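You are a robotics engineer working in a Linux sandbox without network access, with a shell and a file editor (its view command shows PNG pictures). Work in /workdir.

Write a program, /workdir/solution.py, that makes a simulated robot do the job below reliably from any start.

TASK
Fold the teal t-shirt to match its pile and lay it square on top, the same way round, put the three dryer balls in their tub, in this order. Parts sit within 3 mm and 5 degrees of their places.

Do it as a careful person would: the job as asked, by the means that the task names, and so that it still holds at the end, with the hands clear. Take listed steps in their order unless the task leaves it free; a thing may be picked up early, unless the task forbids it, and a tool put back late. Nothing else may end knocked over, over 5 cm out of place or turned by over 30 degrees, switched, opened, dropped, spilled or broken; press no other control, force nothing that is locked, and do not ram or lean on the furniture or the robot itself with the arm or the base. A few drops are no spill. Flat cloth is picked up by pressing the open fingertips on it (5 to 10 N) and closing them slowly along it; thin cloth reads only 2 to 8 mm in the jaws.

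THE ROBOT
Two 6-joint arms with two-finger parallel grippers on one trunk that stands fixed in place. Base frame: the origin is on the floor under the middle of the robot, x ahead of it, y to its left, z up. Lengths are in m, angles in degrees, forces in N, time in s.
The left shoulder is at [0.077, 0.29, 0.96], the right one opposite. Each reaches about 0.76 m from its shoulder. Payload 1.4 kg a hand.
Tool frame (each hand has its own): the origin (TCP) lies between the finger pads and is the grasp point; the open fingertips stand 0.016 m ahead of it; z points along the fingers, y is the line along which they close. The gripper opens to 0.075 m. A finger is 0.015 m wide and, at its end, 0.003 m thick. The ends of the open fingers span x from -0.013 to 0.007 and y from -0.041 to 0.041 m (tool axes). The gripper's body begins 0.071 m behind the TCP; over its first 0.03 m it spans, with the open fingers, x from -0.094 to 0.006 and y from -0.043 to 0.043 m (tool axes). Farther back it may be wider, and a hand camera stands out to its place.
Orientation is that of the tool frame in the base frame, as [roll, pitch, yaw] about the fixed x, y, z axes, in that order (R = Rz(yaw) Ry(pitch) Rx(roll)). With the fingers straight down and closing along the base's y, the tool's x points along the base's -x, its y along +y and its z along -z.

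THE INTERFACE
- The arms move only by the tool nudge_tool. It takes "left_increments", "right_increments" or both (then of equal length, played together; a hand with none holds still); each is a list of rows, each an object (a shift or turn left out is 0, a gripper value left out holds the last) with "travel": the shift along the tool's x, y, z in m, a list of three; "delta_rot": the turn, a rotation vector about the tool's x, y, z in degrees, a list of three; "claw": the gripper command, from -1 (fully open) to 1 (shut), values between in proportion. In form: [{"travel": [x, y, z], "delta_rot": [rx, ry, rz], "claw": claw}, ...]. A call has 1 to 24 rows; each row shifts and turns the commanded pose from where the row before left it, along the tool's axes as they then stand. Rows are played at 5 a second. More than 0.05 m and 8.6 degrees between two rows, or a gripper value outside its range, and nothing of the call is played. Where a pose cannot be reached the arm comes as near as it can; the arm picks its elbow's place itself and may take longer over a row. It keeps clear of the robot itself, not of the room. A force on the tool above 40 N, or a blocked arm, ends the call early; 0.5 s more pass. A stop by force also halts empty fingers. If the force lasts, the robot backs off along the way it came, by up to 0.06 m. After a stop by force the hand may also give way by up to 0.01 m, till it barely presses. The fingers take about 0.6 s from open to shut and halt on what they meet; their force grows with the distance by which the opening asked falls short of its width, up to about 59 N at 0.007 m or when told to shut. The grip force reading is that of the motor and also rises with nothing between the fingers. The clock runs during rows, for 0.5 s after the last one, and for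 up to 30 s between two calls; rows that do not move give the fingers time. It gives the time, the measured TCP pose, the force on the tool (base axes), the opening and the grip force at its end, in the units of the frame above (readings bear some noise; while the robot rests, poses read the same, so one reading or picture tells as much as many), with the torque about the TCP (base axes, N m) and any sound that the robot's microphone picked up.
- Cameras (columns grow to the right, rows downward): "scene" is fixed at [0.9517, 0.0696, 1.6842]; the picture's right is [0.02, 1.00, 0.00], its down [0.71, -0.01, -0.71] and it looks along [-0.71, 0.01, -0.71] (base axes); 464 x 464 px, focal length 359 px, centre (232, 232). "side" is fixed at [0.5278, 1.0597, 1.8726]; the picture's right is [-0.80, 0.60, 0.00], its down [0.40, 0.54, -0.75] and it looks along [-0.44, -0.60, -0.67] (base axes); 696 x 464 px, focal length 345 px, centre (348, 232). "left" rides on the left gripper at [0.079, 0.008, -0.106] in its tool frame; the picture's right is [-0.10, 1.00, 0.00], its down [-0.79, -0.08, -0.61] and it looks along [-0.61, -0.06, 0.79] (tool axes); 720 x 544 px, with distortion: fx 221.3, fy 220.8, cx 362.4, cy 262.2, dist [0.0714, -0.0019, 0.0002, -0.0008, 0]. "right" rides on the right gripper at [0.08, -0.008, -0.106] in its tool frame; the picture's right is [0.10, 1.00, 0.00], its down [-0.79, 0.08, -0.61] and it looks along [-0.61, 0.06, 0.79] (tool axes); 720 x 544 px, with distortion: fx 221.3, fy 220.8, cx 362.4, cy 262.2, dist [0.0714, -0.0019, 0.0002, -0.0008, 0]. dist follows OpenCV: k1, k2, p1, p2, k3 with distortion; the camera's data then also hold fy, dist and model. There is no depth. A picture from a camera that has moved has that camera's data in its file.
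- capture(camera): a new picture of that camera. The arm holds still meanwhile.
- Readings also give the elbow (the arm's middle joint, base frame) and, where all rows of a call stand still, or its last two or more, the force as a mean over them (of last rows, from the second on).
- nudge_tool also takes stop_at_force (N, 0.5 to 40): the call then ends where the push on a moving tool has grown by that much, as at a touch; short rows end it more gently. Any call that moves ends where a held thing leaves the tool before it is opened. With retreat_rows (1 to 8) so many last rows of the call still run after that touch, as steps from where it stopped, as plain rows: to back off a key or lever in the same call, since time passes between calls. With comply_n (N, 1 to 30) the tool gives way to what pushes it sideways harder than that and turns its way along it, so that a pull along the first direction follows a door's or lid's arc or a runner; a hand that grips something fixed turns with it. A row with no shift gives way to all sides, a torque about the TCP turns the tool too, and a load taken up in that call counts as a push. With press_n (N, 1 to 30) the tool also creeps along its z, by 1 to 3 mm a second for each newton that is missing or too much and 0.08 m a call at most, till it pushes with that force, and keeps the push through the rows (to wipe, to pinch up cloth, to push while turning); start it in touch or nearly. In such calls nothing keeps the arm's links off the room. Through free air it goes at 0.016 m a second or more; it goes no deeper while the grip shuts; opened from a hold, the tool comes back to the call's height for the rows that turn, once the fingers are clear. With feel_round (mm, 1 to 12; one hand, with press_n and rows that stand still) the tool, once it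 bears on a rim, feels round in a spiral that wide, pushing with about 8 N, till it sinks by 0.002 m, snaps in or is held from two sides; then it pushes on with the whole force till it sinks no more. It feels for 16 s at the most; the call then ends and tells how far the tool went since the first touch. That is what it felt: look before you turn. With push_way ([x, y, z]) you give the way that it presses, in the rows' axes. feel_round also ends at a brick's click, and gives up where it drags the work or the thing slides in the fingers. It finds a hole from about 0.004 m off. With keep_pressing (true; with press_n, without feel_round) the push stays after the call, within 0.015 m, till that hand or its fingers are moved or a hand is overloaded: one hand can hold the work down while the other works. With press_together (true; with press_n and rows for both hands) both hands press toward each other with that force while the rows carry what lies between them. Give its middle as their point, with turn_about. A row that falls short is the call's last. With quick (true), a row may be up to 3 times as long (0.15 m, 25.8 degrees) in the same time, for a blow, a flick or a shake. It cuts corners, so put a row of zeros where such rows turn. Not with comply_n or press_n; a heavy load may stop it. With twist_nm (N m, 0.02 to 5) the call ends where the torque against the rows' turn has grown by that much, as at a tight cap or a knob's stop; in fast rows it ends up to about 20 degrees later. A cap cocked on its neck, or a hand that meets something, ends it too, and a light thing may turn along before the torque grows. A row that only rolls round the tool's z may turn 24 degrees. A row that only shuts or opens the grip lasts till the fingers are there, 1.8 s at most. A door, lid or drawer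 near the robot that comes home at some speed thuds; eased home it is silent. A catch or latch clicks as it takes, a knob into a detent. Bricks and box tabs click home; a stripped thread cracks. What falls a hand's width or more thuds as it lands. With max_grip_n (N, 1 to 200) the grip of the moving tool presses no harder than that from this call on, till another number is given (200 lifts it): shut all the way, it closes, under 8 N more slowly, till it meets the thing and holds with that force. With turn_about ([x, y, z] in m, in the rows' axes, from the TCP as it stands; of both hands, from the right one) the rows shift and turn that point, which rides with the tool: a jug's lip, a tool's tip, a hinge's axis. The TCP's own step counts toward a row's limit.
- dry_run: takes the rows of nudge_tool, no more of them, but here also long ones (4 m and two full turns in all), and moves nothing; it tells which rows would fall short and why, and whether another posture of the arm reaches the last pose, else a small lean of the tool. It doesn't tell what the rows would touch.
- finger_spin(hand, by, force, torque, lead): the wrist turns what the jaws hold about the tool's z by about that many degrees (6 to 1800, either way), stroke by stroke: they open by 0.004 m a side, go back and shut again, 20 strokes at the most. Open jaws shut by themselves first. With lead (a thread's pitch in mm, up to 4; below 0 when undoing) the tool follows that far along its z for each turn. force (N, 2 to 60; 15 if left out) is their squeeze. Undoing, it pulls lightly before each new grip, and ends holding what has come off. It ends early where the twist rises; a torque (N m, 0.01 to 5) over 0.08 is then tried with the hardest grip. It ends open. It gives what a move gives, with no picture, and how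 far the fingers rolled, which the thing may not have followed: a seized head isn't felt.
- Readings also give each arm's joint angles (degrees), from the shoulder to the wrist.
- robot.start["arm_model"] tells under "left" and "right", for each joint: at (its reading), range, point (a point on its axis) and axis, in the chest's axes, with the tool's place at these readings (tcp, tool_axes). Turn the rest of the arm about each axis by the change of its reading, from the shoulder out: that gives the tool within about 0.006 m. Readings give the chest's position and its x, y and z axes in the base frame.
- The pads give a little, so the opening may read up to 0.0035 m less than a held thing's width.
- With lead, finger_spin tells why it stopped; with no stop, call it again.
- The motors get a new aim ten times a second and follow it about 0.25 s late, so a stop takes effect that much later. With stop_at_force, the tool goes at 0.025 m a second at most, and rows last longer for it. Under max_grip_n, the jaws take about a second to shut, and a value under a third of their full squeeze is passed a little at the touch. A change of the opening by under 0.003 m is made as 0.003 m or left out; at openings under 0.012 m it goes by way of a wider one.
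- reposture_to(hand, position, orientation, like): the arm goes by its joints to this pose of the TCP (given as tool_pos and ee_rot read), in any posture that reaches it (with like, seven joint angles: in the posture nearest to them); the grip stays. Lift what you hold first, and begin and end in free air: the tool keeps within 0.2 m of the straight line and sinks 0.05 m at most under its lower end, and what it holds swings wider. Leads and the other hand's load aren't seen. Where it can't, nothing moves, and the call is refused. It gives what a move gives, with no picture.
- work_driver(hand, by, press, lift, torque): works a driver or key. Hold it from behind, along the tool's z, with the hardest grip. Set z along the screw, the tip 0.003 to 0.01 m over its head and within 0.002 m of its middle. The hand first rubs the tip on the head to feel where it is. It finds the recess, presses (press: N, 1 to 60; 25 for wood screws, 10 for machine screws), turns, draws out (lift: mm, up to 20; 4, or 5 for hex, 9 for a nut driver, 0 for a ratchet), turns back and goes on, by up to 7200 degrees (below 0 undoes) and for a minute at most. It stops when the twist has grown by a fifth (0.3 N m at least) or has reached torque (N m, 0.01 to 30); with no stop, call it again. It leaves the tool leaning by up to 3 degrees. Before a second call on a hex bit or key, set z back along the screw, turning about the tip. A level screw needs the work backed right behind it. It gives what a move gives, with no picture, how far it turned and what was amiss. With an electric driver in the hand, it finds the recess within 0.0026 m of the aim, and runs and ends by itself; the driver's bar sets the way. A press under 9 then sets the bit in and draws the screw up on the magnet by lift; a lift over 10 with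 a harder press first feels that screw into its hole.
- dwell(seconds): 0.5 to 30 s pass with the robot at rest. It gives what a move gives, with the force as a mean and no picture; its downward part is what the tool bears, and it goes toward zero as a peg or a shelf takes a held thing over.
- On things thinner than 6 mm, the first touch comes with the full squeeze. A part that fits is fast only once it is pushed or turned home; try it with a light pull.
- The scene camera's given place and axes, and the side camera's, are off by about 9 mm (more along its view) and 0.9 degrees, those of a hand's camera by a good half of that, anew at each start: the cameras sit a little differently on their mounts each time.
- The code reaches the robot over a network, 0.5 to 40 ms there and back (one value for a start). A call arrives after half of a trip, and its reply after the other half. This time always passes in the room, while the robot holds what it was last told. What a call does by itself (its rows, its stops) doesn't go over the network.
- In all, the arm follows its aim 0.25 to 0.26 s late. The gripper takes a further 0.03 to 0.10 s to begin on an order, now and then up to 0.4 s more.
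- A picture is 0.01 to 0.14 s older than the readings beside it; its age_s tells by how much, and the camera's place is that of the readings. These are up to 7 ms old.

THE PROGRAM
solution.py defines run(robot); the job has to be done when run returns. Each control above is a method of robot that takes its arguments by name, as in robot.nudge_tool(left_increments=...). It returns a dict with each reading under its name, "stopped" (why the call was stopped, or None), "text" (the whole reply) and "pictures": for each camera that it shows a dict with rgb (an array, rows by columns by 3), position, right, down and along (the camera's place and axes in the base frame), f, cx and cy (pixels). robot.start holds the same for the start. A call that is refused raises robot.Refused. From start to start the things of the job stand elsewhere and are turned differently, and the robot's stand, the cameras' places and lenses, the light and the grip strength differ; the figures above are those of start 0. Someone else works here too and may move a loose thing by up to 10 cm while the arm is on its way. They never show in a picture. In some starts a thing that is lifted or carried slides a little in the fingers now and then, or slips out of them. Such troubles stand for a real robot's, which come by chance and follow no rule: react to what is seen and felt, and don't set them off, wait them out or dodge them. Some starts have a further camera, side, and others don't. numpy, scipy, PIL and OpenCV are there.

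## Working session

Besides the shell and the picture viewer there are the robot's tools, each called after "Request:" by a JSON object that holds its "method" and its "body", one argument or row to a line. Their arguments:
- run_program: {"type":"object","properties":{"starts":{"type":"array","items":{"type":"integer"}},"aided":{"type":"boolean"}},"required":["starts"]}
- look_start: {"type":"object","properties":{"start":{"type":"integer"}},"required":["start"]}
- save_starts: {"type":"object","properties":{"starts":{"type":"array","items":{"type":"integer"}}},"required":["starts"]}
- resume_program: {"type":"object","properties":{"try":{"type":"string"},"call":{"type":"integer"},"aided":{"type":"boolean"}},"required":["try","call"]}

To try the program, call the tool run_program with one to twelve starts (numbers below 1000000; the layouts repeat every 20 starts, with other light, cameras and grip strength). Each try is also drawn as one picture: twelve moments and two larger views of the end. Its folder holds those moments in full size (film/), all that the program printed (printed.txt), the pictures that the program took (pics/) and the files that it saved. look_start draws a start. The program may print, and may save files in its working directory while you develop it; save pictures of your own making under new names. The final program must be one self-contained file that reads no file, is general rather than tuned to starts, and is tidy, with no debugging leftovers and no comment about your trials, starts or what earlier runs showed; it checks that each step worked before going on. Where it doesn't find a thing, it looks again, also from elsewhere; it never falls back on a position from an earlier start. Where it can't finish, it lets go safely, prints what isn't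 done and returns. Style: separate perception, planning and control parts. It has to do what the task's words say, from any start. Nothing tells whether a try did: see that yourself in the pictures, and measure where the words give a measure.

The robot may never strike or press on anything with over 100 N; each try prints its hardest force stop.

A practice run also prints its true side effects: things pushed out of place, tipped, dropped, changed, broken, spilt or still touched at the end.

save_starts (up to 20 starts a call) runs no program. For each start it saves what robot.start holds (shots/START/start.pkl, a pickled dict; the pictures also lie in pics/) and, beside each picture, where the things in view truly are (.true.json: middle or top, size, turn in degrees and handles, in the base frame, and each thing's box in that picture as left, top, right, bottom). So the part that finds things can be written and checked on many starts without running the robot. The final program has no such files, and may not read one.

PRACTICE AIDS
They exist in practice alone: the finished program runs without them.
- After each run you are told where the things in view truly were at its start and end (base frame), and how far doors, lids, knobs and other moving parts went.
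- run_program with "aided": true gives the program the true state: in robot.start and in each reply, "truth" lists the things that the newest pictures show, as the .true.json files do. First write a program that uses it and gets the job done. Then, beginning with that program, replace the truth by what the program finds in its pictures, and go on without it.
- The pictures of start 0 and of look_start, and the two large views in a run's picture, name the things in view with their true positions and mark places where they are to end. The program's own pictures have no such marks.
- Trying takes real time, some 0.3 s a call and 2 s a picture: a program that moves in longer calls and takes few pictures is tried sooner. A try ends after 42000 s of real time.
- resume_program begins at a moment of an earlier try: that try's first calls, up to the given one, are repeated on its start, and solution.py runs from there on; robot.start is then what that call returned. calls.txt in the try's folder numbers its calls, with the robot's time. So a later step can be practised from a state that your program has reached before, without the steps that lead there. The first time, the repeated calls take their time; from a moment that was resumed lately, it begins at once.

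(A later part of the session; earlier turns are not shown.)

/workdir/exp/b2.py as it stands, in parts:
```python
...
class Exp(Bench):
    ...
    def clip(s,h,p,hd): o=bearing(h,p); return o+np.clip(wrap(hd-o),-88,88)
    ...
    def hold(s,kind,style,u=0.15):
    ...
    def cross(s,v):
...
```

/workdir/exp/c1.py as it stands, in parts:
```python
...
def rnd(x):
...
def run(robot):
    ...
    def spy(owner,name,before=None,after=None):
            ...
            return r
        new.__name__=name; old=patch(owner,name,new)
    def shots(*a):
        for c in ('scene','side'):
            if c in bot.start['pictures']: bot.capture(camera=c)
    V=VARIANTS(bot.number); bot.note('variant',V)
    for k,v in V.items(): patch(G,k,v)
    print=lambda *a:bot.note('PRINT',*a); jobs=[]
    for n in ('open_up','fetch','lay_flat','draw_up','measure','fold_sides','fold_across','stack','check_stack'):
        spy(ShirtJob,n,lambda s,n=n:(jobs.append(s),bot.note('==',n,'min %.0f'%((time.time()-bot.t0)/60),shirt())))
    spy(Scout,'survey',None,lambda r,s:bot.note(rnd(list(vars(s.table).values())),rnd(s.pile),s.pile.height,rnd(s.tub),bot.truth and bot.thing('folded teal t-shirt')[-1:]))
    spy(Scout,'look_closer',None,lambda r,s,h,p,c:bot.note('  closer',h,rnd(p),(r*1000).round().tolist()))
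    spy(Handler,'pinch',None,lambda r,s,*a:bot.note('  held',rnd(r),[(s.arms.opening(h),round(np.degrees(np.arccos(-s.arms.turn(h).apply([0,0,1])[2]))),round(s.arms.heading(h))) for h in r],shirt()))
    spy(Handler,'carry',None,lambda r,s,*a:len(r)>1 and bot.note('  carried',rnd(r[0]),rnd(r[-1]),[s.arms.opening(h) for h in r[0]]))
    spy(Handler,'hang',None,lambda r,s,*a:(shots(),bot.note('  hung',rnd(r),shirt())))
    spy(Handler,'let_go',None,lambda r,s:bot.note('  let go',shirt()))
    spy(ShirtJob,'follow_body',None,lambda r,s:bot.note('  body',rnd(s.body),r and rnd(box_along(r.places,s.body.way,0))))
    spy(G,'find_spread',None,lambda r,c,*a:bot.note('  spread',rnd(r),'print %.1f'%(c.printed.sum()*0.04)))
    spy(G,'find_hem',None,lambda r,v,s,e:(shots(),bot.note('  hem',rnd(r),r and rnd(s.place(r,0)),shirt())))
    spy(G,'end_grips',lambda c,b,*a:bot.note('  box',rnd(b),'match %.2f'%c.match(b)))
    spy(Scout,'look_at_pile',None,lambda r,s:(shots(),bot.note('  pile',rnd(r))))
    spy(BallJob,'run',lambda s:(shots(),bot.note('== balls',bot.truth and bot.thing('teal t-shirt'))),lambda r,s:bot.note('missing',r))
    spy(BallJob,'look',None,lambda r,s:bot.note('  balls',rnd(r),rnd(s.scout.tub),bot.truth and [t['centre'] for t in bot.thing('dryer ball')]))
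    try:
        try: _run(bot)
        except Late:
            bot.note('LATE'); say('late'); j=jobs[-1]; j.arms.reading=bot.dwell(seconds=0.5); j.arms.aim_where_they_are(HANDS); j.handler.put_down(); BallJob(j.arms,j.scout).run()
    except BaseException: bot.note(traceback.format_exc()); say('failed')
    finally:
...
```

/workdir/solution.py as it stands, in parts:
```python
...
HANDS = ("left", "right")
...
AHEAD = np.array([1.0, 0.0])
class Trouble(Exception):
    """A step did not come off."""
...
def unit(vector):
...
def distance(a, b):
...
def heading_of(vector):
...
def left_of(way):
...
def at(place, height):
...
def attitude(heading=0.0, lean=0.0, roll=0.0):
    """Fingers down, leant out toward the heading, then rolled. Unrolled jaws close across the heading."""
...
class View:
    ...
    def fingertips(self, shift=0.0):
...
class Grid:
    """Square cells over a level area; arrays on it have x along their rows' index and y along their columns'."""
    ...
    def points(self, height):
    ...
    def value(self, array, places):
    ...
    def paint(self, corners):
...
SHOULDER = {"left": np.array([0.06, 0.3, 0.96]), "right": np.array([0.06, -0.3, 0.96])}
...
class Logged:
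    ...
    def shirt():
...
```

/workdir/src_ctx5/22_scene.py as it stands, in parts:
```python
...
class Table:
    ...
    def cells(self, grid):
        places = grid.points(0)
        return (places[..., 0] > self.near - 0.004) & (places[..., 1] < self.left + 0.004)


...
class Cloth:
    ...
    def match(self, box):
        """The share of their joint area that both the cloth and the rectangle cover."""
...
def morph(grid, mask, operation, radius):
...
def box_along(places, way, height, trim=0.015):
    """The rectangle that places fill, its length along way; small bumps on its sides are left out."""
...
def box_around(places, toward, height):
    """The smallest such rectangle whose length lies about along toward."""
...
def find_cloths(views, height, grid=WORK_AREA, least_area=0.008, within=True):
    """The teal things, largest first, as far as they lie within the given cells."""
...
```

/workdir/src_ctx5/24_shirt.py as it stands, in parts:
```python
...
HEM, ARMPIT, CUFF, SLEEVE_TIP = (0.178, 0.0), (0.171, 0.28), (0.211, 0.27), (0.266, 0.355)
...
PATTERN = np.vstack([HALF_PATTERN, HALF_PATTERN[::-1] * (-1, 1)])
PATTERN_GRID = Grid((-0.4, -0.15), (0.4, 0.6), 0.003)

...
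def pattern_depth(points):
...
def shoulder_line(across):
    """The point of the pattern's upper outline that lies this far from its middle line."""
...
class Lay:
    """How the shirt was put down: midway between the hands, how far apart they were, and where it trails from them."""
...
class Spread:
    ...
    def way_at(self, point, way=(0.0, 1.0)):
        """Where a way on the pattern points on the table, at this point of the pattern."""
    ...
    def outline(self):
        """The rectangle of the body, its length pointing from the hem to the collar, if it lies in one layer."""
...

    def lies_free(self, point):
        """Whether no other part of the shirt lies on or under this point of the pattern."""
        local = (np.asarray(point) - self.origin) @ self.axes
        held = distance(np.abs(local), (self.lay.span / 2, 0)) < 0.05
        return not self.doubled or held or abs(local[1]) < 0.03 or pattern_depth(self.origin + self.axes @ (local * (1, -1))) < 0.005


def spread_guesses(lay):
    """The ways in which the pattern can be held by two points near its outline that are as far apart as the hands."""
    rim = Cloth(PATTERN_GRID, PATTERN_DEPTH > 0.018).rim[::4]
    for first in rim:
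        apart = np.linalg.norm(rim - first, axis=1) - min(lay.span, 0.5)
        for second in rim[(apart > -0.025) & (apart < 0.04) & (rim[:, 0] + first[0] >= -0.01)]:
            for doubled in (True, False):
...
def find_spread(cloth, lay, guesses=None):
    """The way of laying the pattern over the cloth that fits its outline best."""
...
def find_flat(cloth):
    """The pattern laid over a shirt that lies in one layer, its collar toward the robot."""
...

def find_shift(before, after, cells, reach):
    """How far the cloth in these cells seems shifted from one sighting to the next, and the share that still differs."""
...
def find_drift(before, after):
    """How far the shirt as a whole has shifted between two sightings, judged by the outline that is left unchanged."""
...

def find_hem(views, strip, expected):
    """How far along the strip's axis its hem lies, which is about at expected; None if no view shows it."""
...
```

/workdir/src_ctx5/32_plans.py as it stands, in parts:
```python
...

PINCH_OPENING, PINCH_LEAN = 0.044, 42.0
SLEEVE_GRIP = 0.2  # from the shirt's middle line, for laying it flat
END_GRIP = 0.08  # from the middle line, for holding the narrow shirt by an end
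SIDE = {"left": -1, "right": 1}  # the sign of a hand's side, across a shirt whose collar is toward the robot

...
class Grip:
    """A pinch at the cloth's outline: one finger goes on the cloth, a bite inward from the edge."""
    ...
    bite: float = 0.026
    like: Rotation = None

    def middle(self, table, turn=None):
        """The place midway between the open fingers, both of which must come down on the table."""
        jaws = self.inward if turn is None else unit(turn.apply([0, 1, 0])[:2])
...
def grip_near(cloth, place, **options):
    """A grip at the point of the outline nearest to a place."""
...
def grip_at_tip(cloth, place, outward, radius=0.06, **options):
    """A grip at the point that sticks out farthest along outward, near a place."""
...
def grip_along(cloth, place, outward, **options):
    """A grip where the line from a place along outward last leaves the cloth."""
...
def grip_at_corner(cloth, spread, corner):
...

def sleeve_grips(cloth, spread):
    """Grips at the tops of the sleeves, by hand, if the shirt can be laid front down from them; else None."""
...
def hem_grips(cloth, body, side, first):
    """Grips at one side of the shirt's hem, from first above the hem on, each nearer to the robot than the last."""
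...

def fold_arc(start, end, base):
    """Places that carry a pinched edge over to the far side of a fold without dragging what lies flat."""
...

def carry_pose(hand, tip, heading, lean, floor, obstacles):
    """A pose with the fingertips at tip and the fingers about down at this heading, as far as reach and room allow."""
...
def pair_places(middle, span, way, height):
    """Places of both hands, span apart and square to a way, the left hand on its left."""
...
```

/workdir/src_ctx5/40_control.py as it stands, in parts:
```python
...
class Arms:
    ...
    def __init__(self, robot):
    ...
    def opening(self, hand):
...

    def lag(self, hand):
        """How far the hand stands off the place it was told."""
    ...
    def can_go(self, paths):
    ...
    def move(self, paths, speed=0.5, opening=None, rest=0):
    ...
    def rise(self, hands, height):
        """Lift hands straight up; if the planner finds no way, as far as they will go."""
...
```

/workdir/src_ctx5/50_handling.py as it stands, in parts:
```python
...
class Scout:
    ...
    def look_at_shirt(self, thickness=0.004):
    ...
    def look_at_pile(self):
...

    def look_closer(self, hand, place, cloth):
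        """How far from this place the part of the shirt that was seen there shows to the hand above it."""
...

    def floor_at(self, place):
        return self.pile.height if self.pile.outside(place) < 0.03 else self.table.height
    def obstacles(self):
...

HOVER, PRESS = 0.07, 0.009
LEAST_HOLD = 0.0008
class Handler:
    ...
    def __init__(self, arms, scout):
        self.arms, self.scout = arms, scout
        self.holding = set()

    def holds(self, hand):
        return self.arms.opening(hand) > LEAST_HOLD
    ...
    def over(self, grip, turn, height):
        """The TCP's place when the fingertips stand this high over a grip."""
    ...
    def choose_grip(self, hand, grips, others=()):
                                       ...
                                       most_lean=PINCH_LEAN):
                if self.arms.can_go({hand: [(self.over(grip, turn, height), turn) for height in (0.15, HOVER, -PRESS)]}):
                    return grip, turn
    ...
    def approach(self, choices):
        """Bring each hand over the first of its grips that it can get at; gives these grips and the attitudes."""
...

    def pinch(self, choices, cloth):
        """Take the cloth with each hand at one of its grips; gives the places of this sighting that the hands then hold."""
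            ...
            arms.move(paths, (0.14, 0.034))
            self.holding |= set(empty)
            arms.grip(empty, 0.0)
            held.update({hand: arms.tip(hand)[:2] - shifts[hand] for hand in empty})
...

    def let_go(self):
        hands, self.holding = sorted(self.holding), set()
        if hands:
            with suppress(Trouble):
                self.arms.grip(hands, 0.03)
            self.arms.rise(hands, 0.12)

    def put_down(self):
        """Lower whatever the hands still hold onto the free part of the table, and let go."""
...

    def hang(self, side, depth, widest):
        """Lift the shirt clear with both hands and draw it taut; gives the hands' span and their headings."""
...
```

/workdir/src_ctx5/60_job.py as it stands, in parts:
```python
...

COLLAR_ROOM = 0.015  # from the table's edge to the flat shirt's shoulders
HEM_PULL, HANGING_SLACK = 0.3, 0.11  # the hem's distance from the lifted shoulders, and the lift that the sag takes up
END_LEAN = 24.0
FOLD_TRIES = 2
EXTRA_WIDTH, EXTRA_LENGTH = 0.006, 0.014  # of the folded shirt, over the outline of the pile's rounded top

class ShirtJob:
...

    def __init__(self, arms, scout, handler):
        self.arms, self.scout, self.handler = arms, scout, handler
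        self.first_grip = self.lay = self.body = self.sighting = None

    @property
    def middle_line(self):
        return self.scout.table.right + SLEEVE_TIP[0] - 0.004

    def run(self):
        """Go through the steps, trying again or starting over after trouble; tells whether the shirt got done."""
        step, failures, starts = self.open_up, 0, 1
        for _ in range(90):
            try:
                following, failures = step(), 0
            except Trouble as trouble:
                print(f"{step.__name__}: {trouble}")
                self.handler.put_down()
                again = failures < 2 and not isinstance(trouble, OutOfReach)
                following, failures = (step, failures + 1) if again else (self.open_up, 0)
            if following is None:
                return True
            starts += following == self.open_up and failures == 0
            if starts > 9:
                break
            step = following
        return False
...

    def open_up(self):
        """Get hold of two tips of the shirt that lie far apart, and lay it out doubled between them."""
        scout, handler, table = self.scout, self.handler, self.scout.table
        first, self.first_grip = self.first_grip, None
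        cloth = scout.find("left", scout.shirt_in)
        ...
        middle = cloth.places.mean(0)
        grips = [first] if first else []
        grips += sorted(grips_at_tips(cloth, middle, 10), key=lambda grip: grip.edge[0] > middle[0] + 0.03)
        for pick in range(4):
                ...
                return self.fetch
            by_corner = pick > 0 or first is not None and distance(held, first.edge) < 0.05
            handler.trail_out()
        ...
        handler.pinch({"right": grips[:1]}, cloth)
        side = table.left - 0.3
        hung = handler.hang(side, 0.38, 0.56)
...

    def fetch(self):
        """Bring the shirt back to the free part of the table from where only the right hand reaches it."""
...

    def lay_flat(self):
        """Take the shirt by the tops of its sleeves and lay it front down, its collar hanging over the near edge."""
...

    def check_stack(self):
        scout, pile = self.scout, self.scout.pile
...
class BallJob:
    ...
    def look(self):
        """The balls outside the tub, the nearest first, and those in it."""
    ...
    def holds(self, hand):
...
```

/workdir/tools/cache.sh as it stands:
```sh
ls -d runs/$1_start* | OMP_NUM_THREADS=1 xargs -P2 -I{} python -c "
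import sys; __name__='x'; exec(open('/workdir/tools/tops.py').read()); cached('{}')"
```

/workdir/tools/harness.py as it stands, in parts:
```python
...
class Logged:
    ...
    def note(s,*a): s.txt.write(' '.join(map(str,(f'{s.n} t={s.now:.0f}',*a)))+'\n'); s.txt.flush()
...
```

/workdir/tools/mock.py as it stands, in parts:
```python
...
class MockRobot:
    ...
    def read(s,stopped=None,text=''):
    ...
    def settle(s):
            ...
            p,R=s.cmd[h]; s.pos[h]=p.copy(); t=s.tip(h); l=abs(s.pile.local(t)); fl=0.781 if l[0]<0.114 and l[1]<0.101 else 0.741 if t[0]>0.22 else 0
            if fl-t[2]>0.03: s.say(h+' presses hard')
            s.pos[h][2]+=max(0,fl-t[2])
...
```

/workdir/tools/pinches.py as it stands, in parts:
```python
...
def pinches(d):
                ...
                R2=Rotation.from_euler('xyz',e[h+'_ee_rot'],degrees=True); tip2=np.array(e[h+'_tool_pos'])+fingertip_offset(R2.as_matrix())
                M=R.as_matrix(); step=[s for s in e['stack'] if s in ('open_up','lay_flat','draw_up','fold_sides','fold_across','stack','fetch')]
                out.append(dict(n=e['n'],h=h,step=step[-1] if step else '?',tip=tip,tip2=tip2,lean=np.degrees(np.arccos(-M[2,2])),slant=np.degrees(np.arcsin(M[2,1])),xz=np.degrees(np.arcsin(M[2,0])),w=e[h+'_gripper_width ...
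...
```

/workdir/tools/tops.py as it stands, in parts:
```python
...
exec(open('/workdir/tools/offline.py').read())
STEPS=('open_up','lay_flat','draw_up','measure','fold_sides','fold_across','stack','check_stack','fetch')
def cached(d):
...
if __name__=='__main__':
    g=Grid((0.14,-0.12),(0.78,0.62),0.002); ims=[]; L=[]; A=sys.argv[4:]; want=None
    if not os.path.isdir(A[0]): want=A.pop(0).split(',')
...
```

View /workdir/runs/009_start6/film.png

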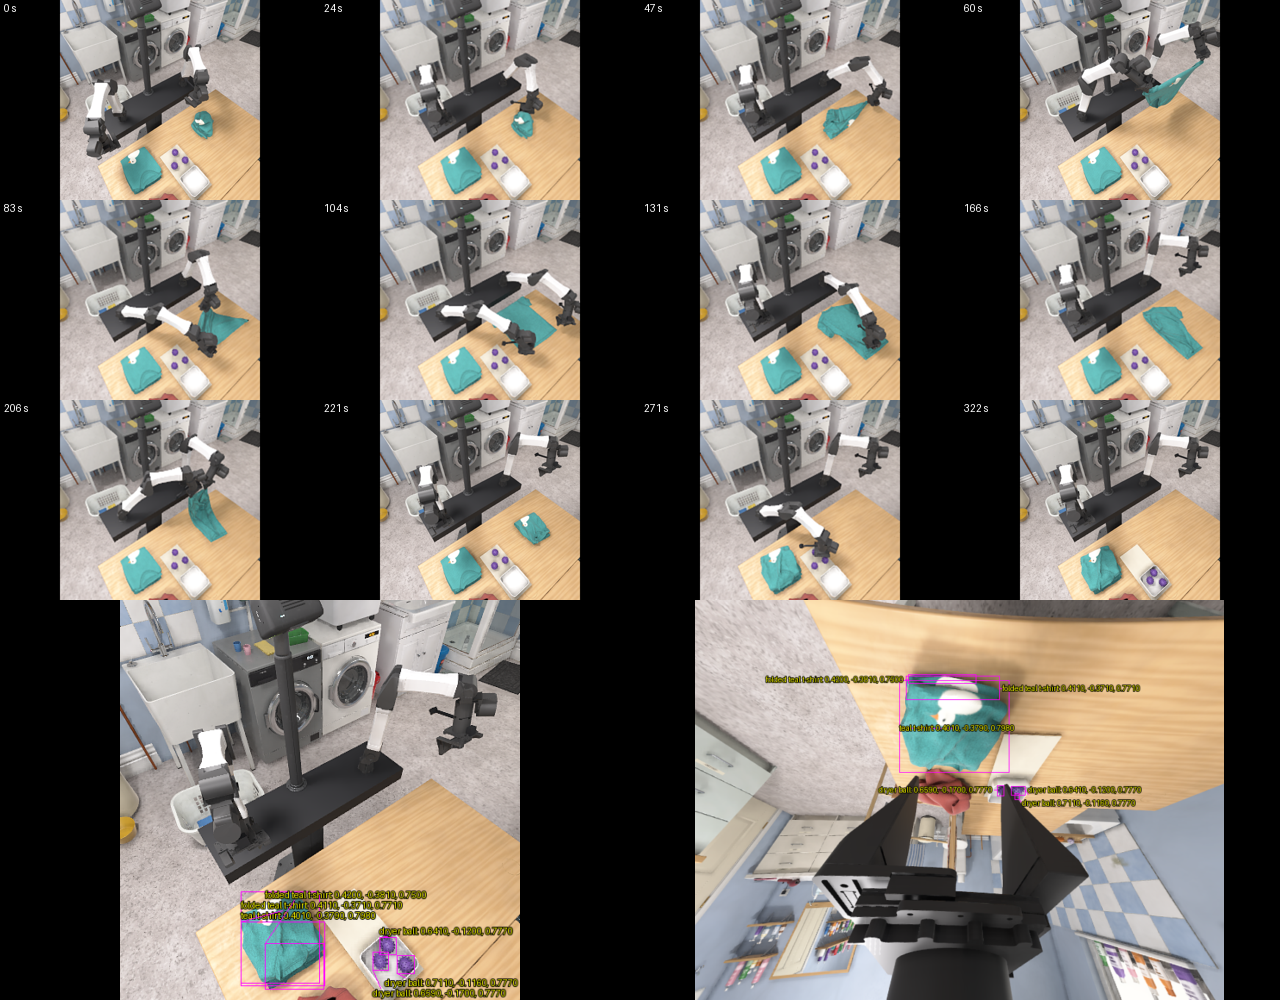

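```bash
cd /workdir; python - <<'E'
import re
def sub(path, old, new, count=1):
    t=open(path).read(); assert old in t, (path, old[:60]); open(path,'w').write(t.replace(old,new,count))
def cut(path, start, end, new):
    t=open(path).read(); i=t.index(start); j=t.index(end,i) if end else len(t); open(path,'w').write(t[:i]+new+t[j:])

sub('src/22_scene.py','(places[..., 0] > self.near - 0.004)','(places[..., 0] > self.near - 0.045)')

cut('src/24_shirt.py','    def lies_free(self, point):','\n\ndef spread_guesses','''    def clearance(self, point):
        """How far a point of the pattern lies clear of the other layer. At the fold the two count as one."""
        local = (np.asarray(point) - self.origin) @ self.axes
        held = distance(np.abs(local), (self.lay.span / 2, 0)) < 0.05
        if not self.doubled or held or abs(local[1]) < 0.03:
            return np.inf
        return -pattern_depth(self.origin + self.axes @ (local * (1, -1)))

    def lies_open(self):
        """Whether the body lies in one layer, along the way that the robot faces."""
        hem = self.place(HEM_CORNERS[0]) - self.place(HEM_CORNERS[1])
        return self.overlap > 0.78 and np.linalg.norm(hem) > 1.8 * HEM[0] and abs(unit(hem)[1]) > 0.92
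''')
sub('src/24_shirt.py','PATTERN_GRID = Grid','HEM_CORNERS = [np.array(HEM) * (side, 1) for side in (-1, 1)]\nPATTERN_GRID = Grid')
sub('src/24_shirt.py','def find_shift(','''def find_body(cloth, flat):
    """The rectangle of a flat shirt's body, its axis running from the middle of the hem to that of the collar."""
    body, places = flat.outline(), cloth.places
    for _ in range(3):
        along, across = body.local(places).T
        low, high = np.quantile(along[np.abs(across) < 0.12], [0.002, 0.998])
        hem, collar = places[along < low + 0.1].mean(0), places[(along > high - 0.03) & (np.abs(across) < 0.13)].mean(0)
        way = unit(collar - hem)
        middle = hem + way * ((body.place((low + high) / 2, 0) - hem) @ way)
        body = replace(body, middle=middle, way=way, length=high - low + 0.004)
    return body


def side_edge(cloth, body, side, low, high):
    """How far the points of the shirt's outline lie from the middle line, on one side and between two heights above the hem."""
    rim = cloth.rim
    rim = rim[cloth.grid.value(cloth.seen, rim + 0.008 * side * left_of(body.way))]
    along, across = body.local(rim).T
    up = along + body.length / 2
    return side * across[(up > low) & (up < high) & (side * across > 0.05)]


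def shoulder_edge(cloth, body, side):
    """How far from the middle line the shirt ends beside the shoulder; None if that is not in sight."""
    edge = side_edge(cloth, body, side, 0.32, 0.42)
    return float(np.median(edge)) if len(edge) > 15 else None


def find_shift(''')
cut('src/24_shirt.py','def find_hem(',None,'''def find_fold(before, close, body, side):
    """The shoulder_edge in a close sighting, taken relative to the parts of the outline that are as they were before."""
    along, across = np.moveaxis(body.local(close.grid.points(0)), -1, 0)
    unchanged = morph(close.grid, close.mask, cv2.MORPH_GRADIENT, 0.012) & (along > 0) & (side * across < 0.08)
    shift = find_shift(before, close, unchanged, 0.03)[0]
    return shoulder_edge(close, replace(body, middle=body.middle + shift), side)
''')

P='src/32_plans.py'
cut(P,'PINCH_OPENING, PINCH_LEAN','END_GRIP =','PINCH_OPENING, PINCH_LEAN = 0.044, 39.0\n')
sub(P,'END_GRIP = 0.08  # from the middle line, for holding the narrow shirt by an end','END_GRIP = 0.078  # from the middle line, for holding the folded shirt by its fold')
sub(P,"SIDE = {\"left\": -1, \"right\": 1}  # the sign of a hand's side, across a shirt whose collar is toward the robot",
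      "SIDE = {\"left\": -1, \"right\": 1}  # the sign of a hand's side, across a shirt whose collar is toward the robot")
sub(P,'''    like: Rotation = None

    def middle''','''    like: Rotation = None
    straight: bool = False  # whether the edge runs on to both sides, so that only its distance can be seen

    def middle''')
cut(P,'def sleeve_grips(','def fold_arc(','''def hem_grips(cloth, body, side):
    """Grips at one side of the shirt just above its hem, each farther up than the last."""
    return [grip_along(cloth, body.place(up - body.length / 2, 0), side * left_of(body.way), bite=0.022)
            for up in np.arange(0.03, 0.13, 0.012)]


@dataclass
class Laying:
    """How the shirt is hung and laid from one kind of hold."""
    depth: float  # to which it hangs
    widest: float  # that the hands are drawn apart
    side: float  # where they go, left of the board
    end: float  # where they end, beyond the table's near edge
    slide: float  # how far they move on while its low end comes down; with none, that end dips below the table's edge


BY_TIPS = Laying(0.36, 0.56, 0.34, 0.355, 0.09)
BY_SLEEVES = Laying(0.41, 0.39, 0.31, 0.455, 0.09)
BY_HEM = Laying(0.46, 0.335, 0.275, 0.44, 0.0)


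def holds_for(cloth, spread):
    """Grips by hand from which a laid shirt will hang more open, each with its laying, the best first."""
    def at_shoulder(across):
        point = shoulder_line(across)
        return point, grip_near(cloth, spread.place(point), bite=0.022), 0.01

    def at_sleeve_tip(side):
        point = np.array(SLEEVE_TIP) * (side, 1)
        return point, grip_at_tip(cloth, spread.place(point), spread.way_at(point, (side, 0.2)), 0.04), 0.0

    corners = [(point, grip_at_corner(cloth, spread, point), 0.04) for point in HEM_CORNERS]
    pairs = [(corners, BY_HEM)]
    pairs += [((at_shoulder(-across), at_shoulder(across)),
               replace(BY_SLEEVES, depth=shoulder_line(across)[1] + 0.01, widest=2 * across + 0.01))
              for across in (0.19, 0.16, 0.22, 0.13)]
    pairs += [((corner, at_sleeve_tip(-np.sign(corner[0][0]))), BY_TIPS) for corner in corners]
    for pair, laying in pairs if spread.overlap > 0.72 else []:
        grips = sorted((grip for _, grip, _ in pair), key=lambda grip: -grip.edge[1])
        if grips[0].edge[1] - grips[1].edge[1] > 0.1 and all(
                spread.clearance(point) > least and distance(grip.edge, spread.place(point)) < 0.07 for point, grip, least in pair):
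            yield {hand: [grip] for hand, grip in zip(HANDS, grips)}, laying


def wearers_right(cloth):
    """The side, across an open body, that is on the wearer's right. The left hand must hold it to lay the shirt front down."""
    return 1 if cloth.shows_print else -1


def grips_to_start_over(cloth, spread):
    """Grips for the left hand at the wearer's right hem corner if the body lies open, else at the tip that the right hand held."""
    if not spread.lies_open():
        return [grip_at_tip(cloth, spread.lay.middle - (0, spread.lay.span / 2), (0.3, -1.0))]
    body, side = spread.outline(), wearers_right(cloth)
    corner = max(HEM_CORNERS, key=lambda corner: side * body.local(spread.place(corner))[1])
    return [grip_at_corner(cloth, spread, corner)] + hem_grips(cloth, body, side)


def sleeve_grip(cloth, body, side):
    """A grip at the tip of a sleeve, the jaws across the shirt."""
    outward = side * left_of(body.way)
    tip = body.place(SLEEVE_TIP[1] - body.length / 2, side * SLEEVE_TIP[0])
    return replace(grip_at_tip(cloth, tip, outward + 0.15 * body.way, 0.12), inward=-outward)


def hem_middle_grip(cloth, strip):
    """A grip at the middle of the narrow shirt's hem, the jaws across it so that they take both folded sides too."""
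    edge = grip_along(cloth, strip.middle, -strip.way).edge
    return Grip(edge + HEM_BITE * strip.way, left_of(strip.way), PINCH_OPENING / 2)


def fold_grips(cloth, packet):
    """Grips, by hand, at the far end of the folded shirt, the hands back to back."""
    return {hand: [grip_along(cloth, packet.place(0, -SIDE[hand] * END_GRIP), packet.way, bite=0.03, straight=True,
                              like=attitude(heading_of(packet.way) + 85 * SIDE[hand], END_LEAN))] for hand in HANDS}


def levelled(told, seen):
    """The attitude to tell a hand so that its jaws stand level, when it was told one attitude and is seen in another."""
    jaws = seen.apply([0, 1, 0])
    return Rotation.from_rotvec(-np.clip(np.arcsin(jaws[2]), -0.11, 0.11) * unit(np.cross(jaws, [0, 0, 1]))) * told


def give_at(hand, place):
    """About how far an arm gives way upward for each newton that it presses with at this place."""
    return np.interp(distance(place[:2], SHOULDER[hand][:2]), (0.22, 0.3, 0.38, 0.45, 0.62), (0.0007, 0.0013, 0.0023, 0.003, 0.0045))


''')
sub(P,'END_GRIP = 0.078  # from the middle line, for holding the folded shirt by its fold',
 'END_GRIP, END_LEAN = 0.078, 24.0  # from the middle line and from upright, for holding the folded shirt by its fold\nHEM_BITE = 0.018')

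C='src/40_control.py'
sub(C,'''    def lag(self, hand):''','''    def push(self, hand):
        """The upward force on a hand, its joints' friction included."""
        return self.reading[f"{hand}_force"][2]

    def lag(self, hand):''')

H='src/50_handling.py'
cut(H,'    def look_closer(','    def floor_at','''    def close_up(self, view, cloth, place, reach):
        """The part of a sighting of the shirt that lies around a place, as a closer view shows it; None if it does not."""
        grid = Grid(place - reach, place + reach)
        within = cloth.grid.value(cloth.seen, grid.points(0))
        return next(iter(find_cloths([view], cloth.height, grid, 0.0005, within)), None)

    def shift_at(self, view, cloth, grip):
        """How far from its place in a sighting a grip shows in a closer view."""
        close = self.close_up(view, cloth, grip.edge, 0.12)
        if close is not None:
            around = np.linalg.norm(close.grid.points(0)[..., :2] - grip.edge, axis=-1) < 0.065
            shift, misfit = find_shift(cloth, close, around, 0.024)
            if misfit < 0.22:
                return grip.inward * (shift @ grip.inward) if grip.straight else shift
        raise Trouble("the shirt is no longer where it was seen")

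''')
sub(H,'HOVER, PRESS = 0.07, 0.009','HOVER, PRESS_FORCE = 0.07, 8.0')
sub(H,'for height in (0.15, HOVER, -PRESS)]','for height in (0.15, HOVER, -0.03)]')
cut(H,'    def pinch(self','    def let_go','''    def press(self, poses):
        """Bring the open fingertips down to poses on a surface, and press them on it."""
        arms = self.arms
        resting = {hand: arms.push(hand) for hand in poses}
        depths = {hand: max(PRESS_FORCE * give_at(hand, place) - 0.004, 0.003) for hand, (place, _) in poses.items()}
        arms.move({hand: [(place + (0, 0, 0.018), turn), place - (0, 0, 0.003), place - (0, 0, depths[hand])]
                   for hand, (place, turn) in poses.items()}, (0.14, 0.036, 0.075))
        for _ in range(2):
            missing = {hand: PRESS_FORCE - arms.push(hand) + resting[hand] for hand in poses}
            paths = {hand: [arms.aim[hand][0] - (0, 0, min(missing[hand] * give_at(hand, place), 0.014))]
                     for hand, (place, _) in poses.items() if missing[hand] > 2}
            if paths:
                arms.move(paths, 0.075)

    def pinch(self, choices, cloth):
        """Take the cloth with each hand at one of its grips; gives the places of this sighting that the hands then hold."""
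        arms, chosen = self.arms, self.approach(choices)
        held, empty = {}, list(chosen)
        for deeper in (0.0, 0.008, 0.016):
            shifts, poses = {}, {}
            for hand in empty:
                view, (grip, turn) = self.scout.eyes.look(hand), chosen[hand]
                shifts[hand], turn = self.scout.shift_at(view, cloth, grip), levelled(turn, view.turn)
                chosen[hand] = grip, turn
                poses[hand] = self.over(replace(grip, edge=grip.edge + shifts[hand], bite=grip.bite + deeper), turn, 0), turn
            self.press(poses)
            self.holding |= set(empty)
            arms.grip(empty, 0.0)
            held.update({hand: arms.tip(hand)[:2] - shifts[hand] for hand in empty})
            empty = [hand for hand in empty if not self.holds(hand)]
            if not empty:
                return held
            self.holding -= set(empty)
            arms.rise(empty, 0.06)
            arms.move({hand: [self.over(*chosen[hand], HOVER)] for hand in empty}, 0.2, PINCH_OPENING)
        raise Trouble(f"the {empty[0]} hand gets no cloth between its fingers")

    def carry(self, routes, speeds, headings, lean=0.0):
        """Take the holding hands along the first route that they can go: stations, each a place for every hand's fingertips."""
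        scout, arms = self.scout, self.arms
        for stations in routes:
            try:
                paths = {hand: [carry_pose(hand, station[hand], headings[hand], lean, scout.floor_at(station[hand]),
                                           scout.obstacles()) for station in stations] for hand in stations[0]}
            except Trouble:
                continue
            paces = list(np.broadcast_to(speeds, len(stations)))
            if self.pressing:
                paths = {hand: [at(arms.aim[hand][0], arms.place(hand)[2] + 0.005)] + path for hand, path in paths.items()}
                paces.insert(0, 0.2)
            if arms.can_go(paths):
                self.pressing = False
                arms.move(paths, paces)
                if not all(self.holds(hand) for hand in self.holding):
                    raise Trouble("the shirt has slipped out of a hand")
                return stations
        raise Trouble("the hands cannot carry the shirt that way")

''')
sub(H,'        self.holding = set()\n\n    def holds','        self.holding, self.pressing = set(), False\n\n    def holds')
sub(H,'''            self.holding |= set(empty)
            arms.grip''','''            self.holding, self.pressing = self.holding | set(empty), True
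            arms.grip''')
sub(H,'''        hands, self.holding = sorted(self.holding), set()
''','''        hands, self.holding, self.pressing = sorted(self.holding), set(), False
''')
sub(H,'self.arms.rise(hands, 0.12)','self.arms.rise(hands, 0.13)')
cut(H,'    def hang(self',None,'''    def hang(self, laying):
        """Lift the shirt clear with both hands and draw it taut; gives the hands' span and their headings."""
        table, arms, span = self.scout.table, self.arms, self.span()
        swing = 90 - heading_of(arms.tip("left") - arms.tip("right"))
        headings = {hand: heading + swing for hand, heading in self.headings().items()}
        middle, height = np.array([table.near + 0.14, table.right + laying.side]), table.height + laying.depth + 0.06
        self.carry([[{hand: arms.tip(hand) + (0, 0, 0.09) for hand in HANDS}]], 0.2, self.headings())
        self.carry([[pair_places(middle, span, AHEAD, height)]], 0.4, headings)
        while span < laying.widest:
            span += 0.02
            self.carry([[pair_places(middle, span, AHEAD, height)]], 0.1, headings)
            if span - self.span() > 0.014:
                return self.span(), headings
        return span, headings

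    def lay_out(self, laying):
        """Hang the shirt from both hands, then lay it on the table by drawing it away from the robot."""
        (span, headings), table, depth = self.hang(laying), self.scout.table, laying.depth
        routes = ([pair_places(np.array([table.near + ahead, table.right + laying.side]), span, AHEAD, table.height + height)
                   for ahead, height in ((start, depth + 0.04), (start + laying.slide, depth - 0.035), (end - 0.04, 0.07), (end, 0.02))]
                  for end in laying.end - np.array([0, 0.015, 0.03]) for start in (-0.035, -0.025, -0.015, 0.0, 0.03))
        last = self.carry(routes, (0.16, 0.2, 0.24, 0.12), headings)[-1]
        self.let_go()
        return Lay((last["left"] + last["right"])[:2] / 2, span, -AHEAD)
''')

J='src/60_job.py'
cut(J,'COLLAR_ROOM =','EXTRA_WIDTH,','''MOST_STARTS, MOST_LAYS = 5, 4
HELD_BACK, PEEK_LEAN = 0.06, -18.0  # how far short of its place a sleeve halts for a look at the fold, and the hand's lean there
FOLD_ROUNDING, FOLD_TOLERANCE = 0.0, 0.02
HEM_END = 0.025  # from the middle line, to which the sides of the hem are carried
''')
cut(J,'    def __init__(self, arms, scout, handler):','    def open_up','''    def __init__(self, arms, scout, handler):
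        self.arms, self.scout, self.handler = arms, scout, handler
        self.first_grips, self.starts, self.lays = [], 1, 0
        self.lay = self.body = self.sighting = None

    def run(self):
        """Go through the steps, trying again or starting over after trouble; tells whether the shirt got done."""
        step, failures = self.open_up, 0
        while step is not None and self.starts <= MOST_STARTS:
            try:
                step, failures = step(), 0
            except Trouble as trouble:
                print(f"{step.__name__}: {trouble}")
                self.handler.put_down()
                failures += 1
                if failures > 2 or isinstance(trouble, OutOfReach):
                    step, failures = self.start_over("the step does not come off"), 0
        return step is None

    def start_over(self, reason, grips=()):
        print(f"starting over: {reason}")
        self.first_grips, self.starts, self.lays = list(grips), self.starts + 1, 0
        return self.open_up

''')
sub(J,'first, self.first_grip = self.first_grip, None','firsts, self.first_grips = self.first_grips, []')
sub(J,'''        grips = [first] if first else []
        grips += sorted(''','''        grips = firsts + sorted(''')
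sub(J,'pick > 0 or first is not None and distance(held, first.edge) < 0.05','pick > 0 or any(distance(held, first.edge) < 0.04 for first in firsts)')
cut(J,'        side = table.left - 0.3','    def fetch','''        self.lay = handler.lay_out(BY_TIPS)
        return self.spread_out

''')
sub(J,'''        handler.put_down()
        return self.open_up
''','''        handler.put_down()
        return self.start_over("the shirt was out of the left hand's reach")
''')
cut(J,'    def lay_flat(self):','    def check_stack','''    def spread_out(self):
        """Take the laid shirt where it will hang more open, and lay it again: in the end by its hem, front down."""
        cloth = self.scout.look_at_shirt()
        spread = find_spread(cloth, self.lay)
        if spread.lies_open() and wearers_right(cloth) * left_of(spread.outline().way)[1] < 0:
            return self.start_over("the shirt would come to lie front up", grips_to_start_over(cloth, spread))
        for grips, laying in holds_for(cloth, spread) if self.lays < MOST_LAYS else []:
            with suppress(OutOfReach):
                self.handler.pinch(grips, cloth)
                self.lay, self.lays = self.handler.lay_out(laying), self.lays + 1
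                return self.measure if laying == BY_HEM else self.spread_out
        return self.start_over("the shirt does not come open", grips_to_start_over(cloth, spread))

    def measure(self):
        """See that the shirt lies flat and front down, and where its middle line runs."""
        cloth = self.scout.look_at_shirt()
        flat = find_flat(cloth)
        if cloth.shows_print or flat.overlap < 0.82:
            return self.spread_out
        self.body, self.sighting = find_body(cloth, flat), cloth
        return self.fold_sleeves

    def follow_body(self):
        """Look at the partly folded shirt, and move its body along if it has shifted."""
        cloth = self.scout.look_at_shirt()
        shift = find_drift(self.sighting, cloth)[0]
        self.body, self.sighting = replace(self.body, middle=self.body.middle + shift), cloth
        core = cloth.grid.paint(replace(self.body, length=self.body.length - 0.1, width=0.13).corners())
        if cloth.mask[core].mean() < 0.95:
            raise Trouble("the shirt no longer lies flat")
        return cloth

    @property
    def width(self):
        return self.scout.pile.width + EXTRA_WIDTH

    def fold_sleeves(self):
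        """Fold both shoulders in to the width of the pile."""
        for side in (1, -1):
            cloth = self.follow_body()
            edge, other = (shoulder_edge(cloth, self.body, either) or self.width / 2 for either in (side, -side))
            if edge > ARMPIT[0] - 0.01:
                self.fold_sleeve(cloth, side, self.width - other if abs(other - self.width / 2) < 0.025 else self.width / 2)
        return self.fold_hem

    def fold_sleeve(self, cloth, side, line):
        """Carry a sleeve over the back, until the fold is seen to lie this far from the middle line."""
        scout, handler, arms, body = self.scout, self.handler, self.arms, self.body
        grip, inward = sleeve_grip(cloth, body, side), -side * left_of(body.way)
        held = handler.pinch({"left": [grip]}, cloth)["left"]
        start, heading = arms.tip("left")[:2], {"left": heading_of(-body.way)}
        halt = start + (2 * (side * body.local(held)[1] - line) - 0.015 - HELD_BACK) * inward
        arc = fold_arc(start, halt, scout.table.height, 0.045)
        handler.carry([[{"left": place} for place in arc]], 0.16, heading, PEEK_LEAN)
        close = scout.close_up(scout.eyes.look("left"), cloth, halt, 0.26)
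        edge = close and find_fold(cloth, close, body, side)
        rest = HELD_BACK if edge is None else np.clip(2 * (edge - line) - FOLD_ROUNDING, -0.02, 0.16)
        handler.carry([[{"left": at(halt + share * rest * inward, scout.table.height + height)}
                        for share, height in ((0.8, 0.04), (1.0, 0.024))]], 0.12, heading)
        handler.let_go()

    def fold_hem(self):
        """Fold both sides of the hem in, nearly to the middle line."""
        handler = self.handler
        for side in (1, -1, 1, -1):
            cloth, body = self.follow_body(), self.body
            if side_edge(cloth, body, side, 0.0, 0.12).max(initial=0) > self.width / 2 + FOLD_TOLERANCE:
                held = handler.pinch({"left": hem_grips(cloth, body, side)}, cloth)["left"]
                start = self.arms.tip("left")[:2]
                end = start - (body.local(held)[1] - side * HEM_END) * left_of(body.way)
                handler.carry([[{"left": place} for place in fold_arc(start, end, self.scout.table.height, 0.02)]],
                              0.16, handler.headings())
                handler.let_go()
        return self.fold_across

    def fold_across(self):
        """Carry the hem over onto the shoulders."""
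        scout, handler, floor = self.scout, self.handler, self.scout.table.height
        cloth = self.follow_body()
        strip = find_strip(cloth, self.body)
        if abs(strip.width - self.width) > 0.05 or cloth.match(strip) < 0.75:
            return self.start_over("the sides did not fold straight")
        held = handler.pinch({"left": [hem_middle_grip(cloth, strip)]}, cloth)["left"]
        start = self.arms.tip("left")[:2]
        stroke = 2 * (strip.length / 2 - scout.pile.length - EXTRA_LENGTH - strip.local(held)[0]) - FOLD_LOOP
        handler.carry(([{"left": place} for place in fold_arc(start, start + (stroke - cut) * strip.way, floor, 0.03)]
                       for cut in (0, 0.01, 0.02)), 0.16, {"left": heading_of(-strip.way)}, -10.0)
        handler.let_go()
        return self.stack

    def stack(self):
        """Hang the folded shirt from its fold, carry it over the balls, and lay it on the pile, which turns its collar up."""
        scout, handler, arms = self.scout, self.handler, self.arms
        pile = scout.look_at_pile()
        cloth = scout.look_at_shirt(0.012)
        packet = box_around(cloth.places, AHEAD, cloth.height)
        if max(abs(packet.length - pile.length), abs(packet.width - pile.width)) > 0.06 or cloth.match(packet) < 0.78:
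            return self.start_over("the folded shirt does not match the pile")
        held = {hand: packet.local(place) for hand, place in handler.pinch(fold_grips(cloth, packet), cloth).items()}
        starts = {hand: arms.tip(hand)[:2] - 0.003 * SIDE[hand] * left_of(packet.way) for hand in HANDS}
        ends = {hand: pile.place(-along, across - 0.003 * SIDE[hand]) for hand, (along, across) in held.items()}
        depth = packet.length / 2 + np.mean([along for along, _ in held.values()])
        handler.carry([[{hand: at(starts[hand] - back * depth * packet.way, height) for hand in HANDS} for back, height in
                        ((0.45, scout.table.height + 0.8 * depth), (0.3, pile.height + depth + 0.07))]],
                      0.2, handler.headings(), END_LEAN)
        headings = {hand: heading + heading_of(pile.way) - heading_of(packet.way) for hand, heading in handler.headings().items()}

        def station(ahead, height):
            return {hand: at(ends[hand] + ahead * pile.way, pile.height + height) for hand in HANDS}

        handler.carry(([station(0.06, depth + 0.08), station(far, depth + 0.03), station(far - 0.02, depth - 0.025),
                        station(0.35 * far, 0.5 * depth), station(0.015, 0.05), station(0, 0.018)]
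                       for far in np.arange(depth + 0.03, depth - 0.08, -0.01)), (0.24, 0.15, 0.12, 0.12, 0.12, 0.12), headings, END_LEAN)
        handler.let_go()
        return self.check_stack

''')
sub(J,'HEM_END = 0.025','FOLD_LOOP = 0.014  # of the length, that the round fold across takes up\nHEM_END = 0.025')
cut(P,'def fold_arc(','def carry_pose','''def fold_arc(start, end, base, drop):
    """Places that carry a pinched edge over to the far side of a fold without dragging what lies flat."""
    half = distance(start, end) / 2
    return [at(start + share * (end - start), base + max(0.85 * half * height, drop))
            for share, height in ((0.2, 0.55), (0.5, 1.0), (0.8, 0.6), (1.0, 0.0))]


''')
sub('src/24_shirt.py','def side_edge(','''def find_strip(cloth, body):
    """The rectangle of a shirt whose sides are folded in, its axis running from the hem to the collar."""
    places = cloth.places
    along = body.local(places)[:, 0]
    low, high = np.quantile(along, [0.003, 0.997])
    way = unit(places[along > high - 0.15].mean(0) - places[along < low + 0.15].mean(0))
    strip = box_along(places, way, cloth.height)
    low, high = np.quantile(strip.local(places)[:, 0], [0.003, 0.997])
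    return replace(strip, middle=strip.place((low + high) / 2, 0), length=high - low + 0.004)


def side_edge(''')
E
python tools/build.py && python -m pyflakes solution.py 2>/dev/null | head; grep -n "look_closer\|lies_free\|FLAPS\|find_hem\|end_grips" solution.py
```

```text
1815 lines
```

```bash
cd /workdir; python - <<'E'
t=open('exp/c1.py').read()
t=t.replace("('open_up','fetch','lay_flat','draw_up','measure','fold_sides','fold_across','stack','check_stack')","('open_up','fetch','spread_out','measure','fold_sleeves','fold_hem','fold_across','stack','check_stack')")
i=t.index("    spy(Scout,'look_closer'"); j=t.index("    spy(Scout,'look_at_pile'")
t=t[:i]+'''    spy(Scout,'shift_at',None,lambda r,s,v,c,g:bot.note('  closer',rnd(g.edge),(r*1000).round().tolist(),'slant %.1f lean %.0f'%(np.degrees(np.arcsin(v.turn.apply([0,1,0])[2])),np.degrees(np.arccos(-v.turn.apply([0,0,1])[2])))))
    spy(Handler,'press',None,lambda r,s,p:bot.note('  pressed',[(h,round(s.arms.push(h),1),rnd(s.arms.lag(h)),rnd(s.arms.tip(h)[2])) for h in p]))
    spy(Handler,'pinch',None,lambda r,s,*a:bot.note('  held',rnd(r),[(s.arms.opening(h),round(np.degrees(np.arccos(-s.arms.turn(h).apply([0,0,1])[2]))),round(s.arms.heading(h))) for h in r],shirt()))
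    spy(Handler,'carry',None,lambda r,s,*a:len(r)>1 and bot.note('  carried',rnd(r[0]),rnd(r[1]),rnd(r[-1]),'at',[rnd(s.arms.tip(h)) for h in r[0]],[s.arms.opening(h) for h in r[0]]))
    spy(Handler,'hang',None,lambda r,s,l:(shots(),bot.note('  hung',rnd(list(vars(l).values())),rnd(r),shirt())))
    spy(Handler,'let_go',None,lambda r,s:bot.note('  let go',shirt()))
    spy(ShirtJob,'follow_body',None,lambda r,s:bot.note('  body',rnd(s.body),'shoulders',rnd([shoulder_edge(r,s.body,k) for k in (1,-1)])))
    spy(G,'find_spread',None,lambda r,c,*a:bot.note('  spread',rnd(r),'print %.1f'%(c.printed.sum()*0.04)))
    spy(G,'find_fold',None,lambda r,*a:bot.note('  fold edge',rnd(r)))
    spy(G,'find_strip',None,lambda r,c,b:bot.note('  strip',rnd(r),'match %.2f'%c.match(r)))
    spy(G,'fold_grips',lambda c,b,*a:bot.note('  box',rnd(b),'match %.2f'%c.match(b)))
'''+t[j:]
open('exp/c2.py','w').write(t)
t=open('tools/tops.py').read()
t=t.replace("STEPS=('open_up','lay_flat','draw_up','measure','fold_sides',","STEPS=('open_up','lay_flat','draw_up','measure','fold_sides','spread_out','fold_sleeves','fold_hem',").replace("Grid((0.14,-0.12),(0.78,0.62),0.002)","Grid((0.14,-0.12),(0.74,0.62),0.002)")
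open('tools/tops.py','w').write(t)
t=open('tools/pinches.py').read()
t=t.replace("'fold_sides',","'fold_sides','spread_out','fold_sleeves','fold_hem',")
open('tools/pinches.py','w').write(t)
E
sed -i 's/h+.\_force.:(600\*(s.pos\[h\]-s.cmd\[h\]\[0\]))/h+"_force":((s.pos[h]-s.cmd[h][0])\/give_at(h,s.pos[h]))/; s/if fl-t\[2\]>0.03: s.say/if (fl-t[2])\/give_at(h,p)>20: s.say/' tools/mock.py; grep -c give_at tools/mock.py
export OMP_NUM_THREADS=1; (timeout 500 python tools/mockrun.py c2 1 > /tmp/m1.txt 2>&1 &  timeout 500 python tools/mockrun.py c2 2 > /tmp/m2.txt 2>&1; wait); cat /tmp/m1.txt /tmp/m2.txt | cut -c1-400
```

```text
2
c2:35: RuntimeWarning: invalid value encountered in arccos
c2:37: RuntimeWarning: invalid value encountered in arccos
318 t=278 Traceback (most recent call last):
  File "c2", line 50, in run
  File "src", line 1805, in run
  File "src", line 1507, in run
  File "c2", line 22, in new
  File "src", line 1532, in open_up
  File "c2", line 23, in new
  File "c2", line 37, in <lambda>
ValueError: cannot convert float NaN to integer

122 t=110 PRINT starting over: the shirt would come to lie front up
292 t=253 PRINT starting over: the sides did not fold straight
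failed
min 1
1 real 40 sim 278 awake 140 []
c2:35: RuntimeWarning: invalid value encountered in arccos
101 t=91 PRINT starting over: the shirt would come to lie front up
262 t=224 PRINT starting over: the sides did not fold straight
346 t=305 PRINT starting over: the shirt would come to lie front up
506 t=436 PRINT starting over: the sides did not fold straight
667 t=571 PRINT starting over: the shirt would come to lie front up
668 t=572 PRINT Not done: the shirt is not folded and on its pile; the balls are not in their tub
min 1
2 real 81 sim 572 awake 301 [(235.6, 'cloth on ball')]
```

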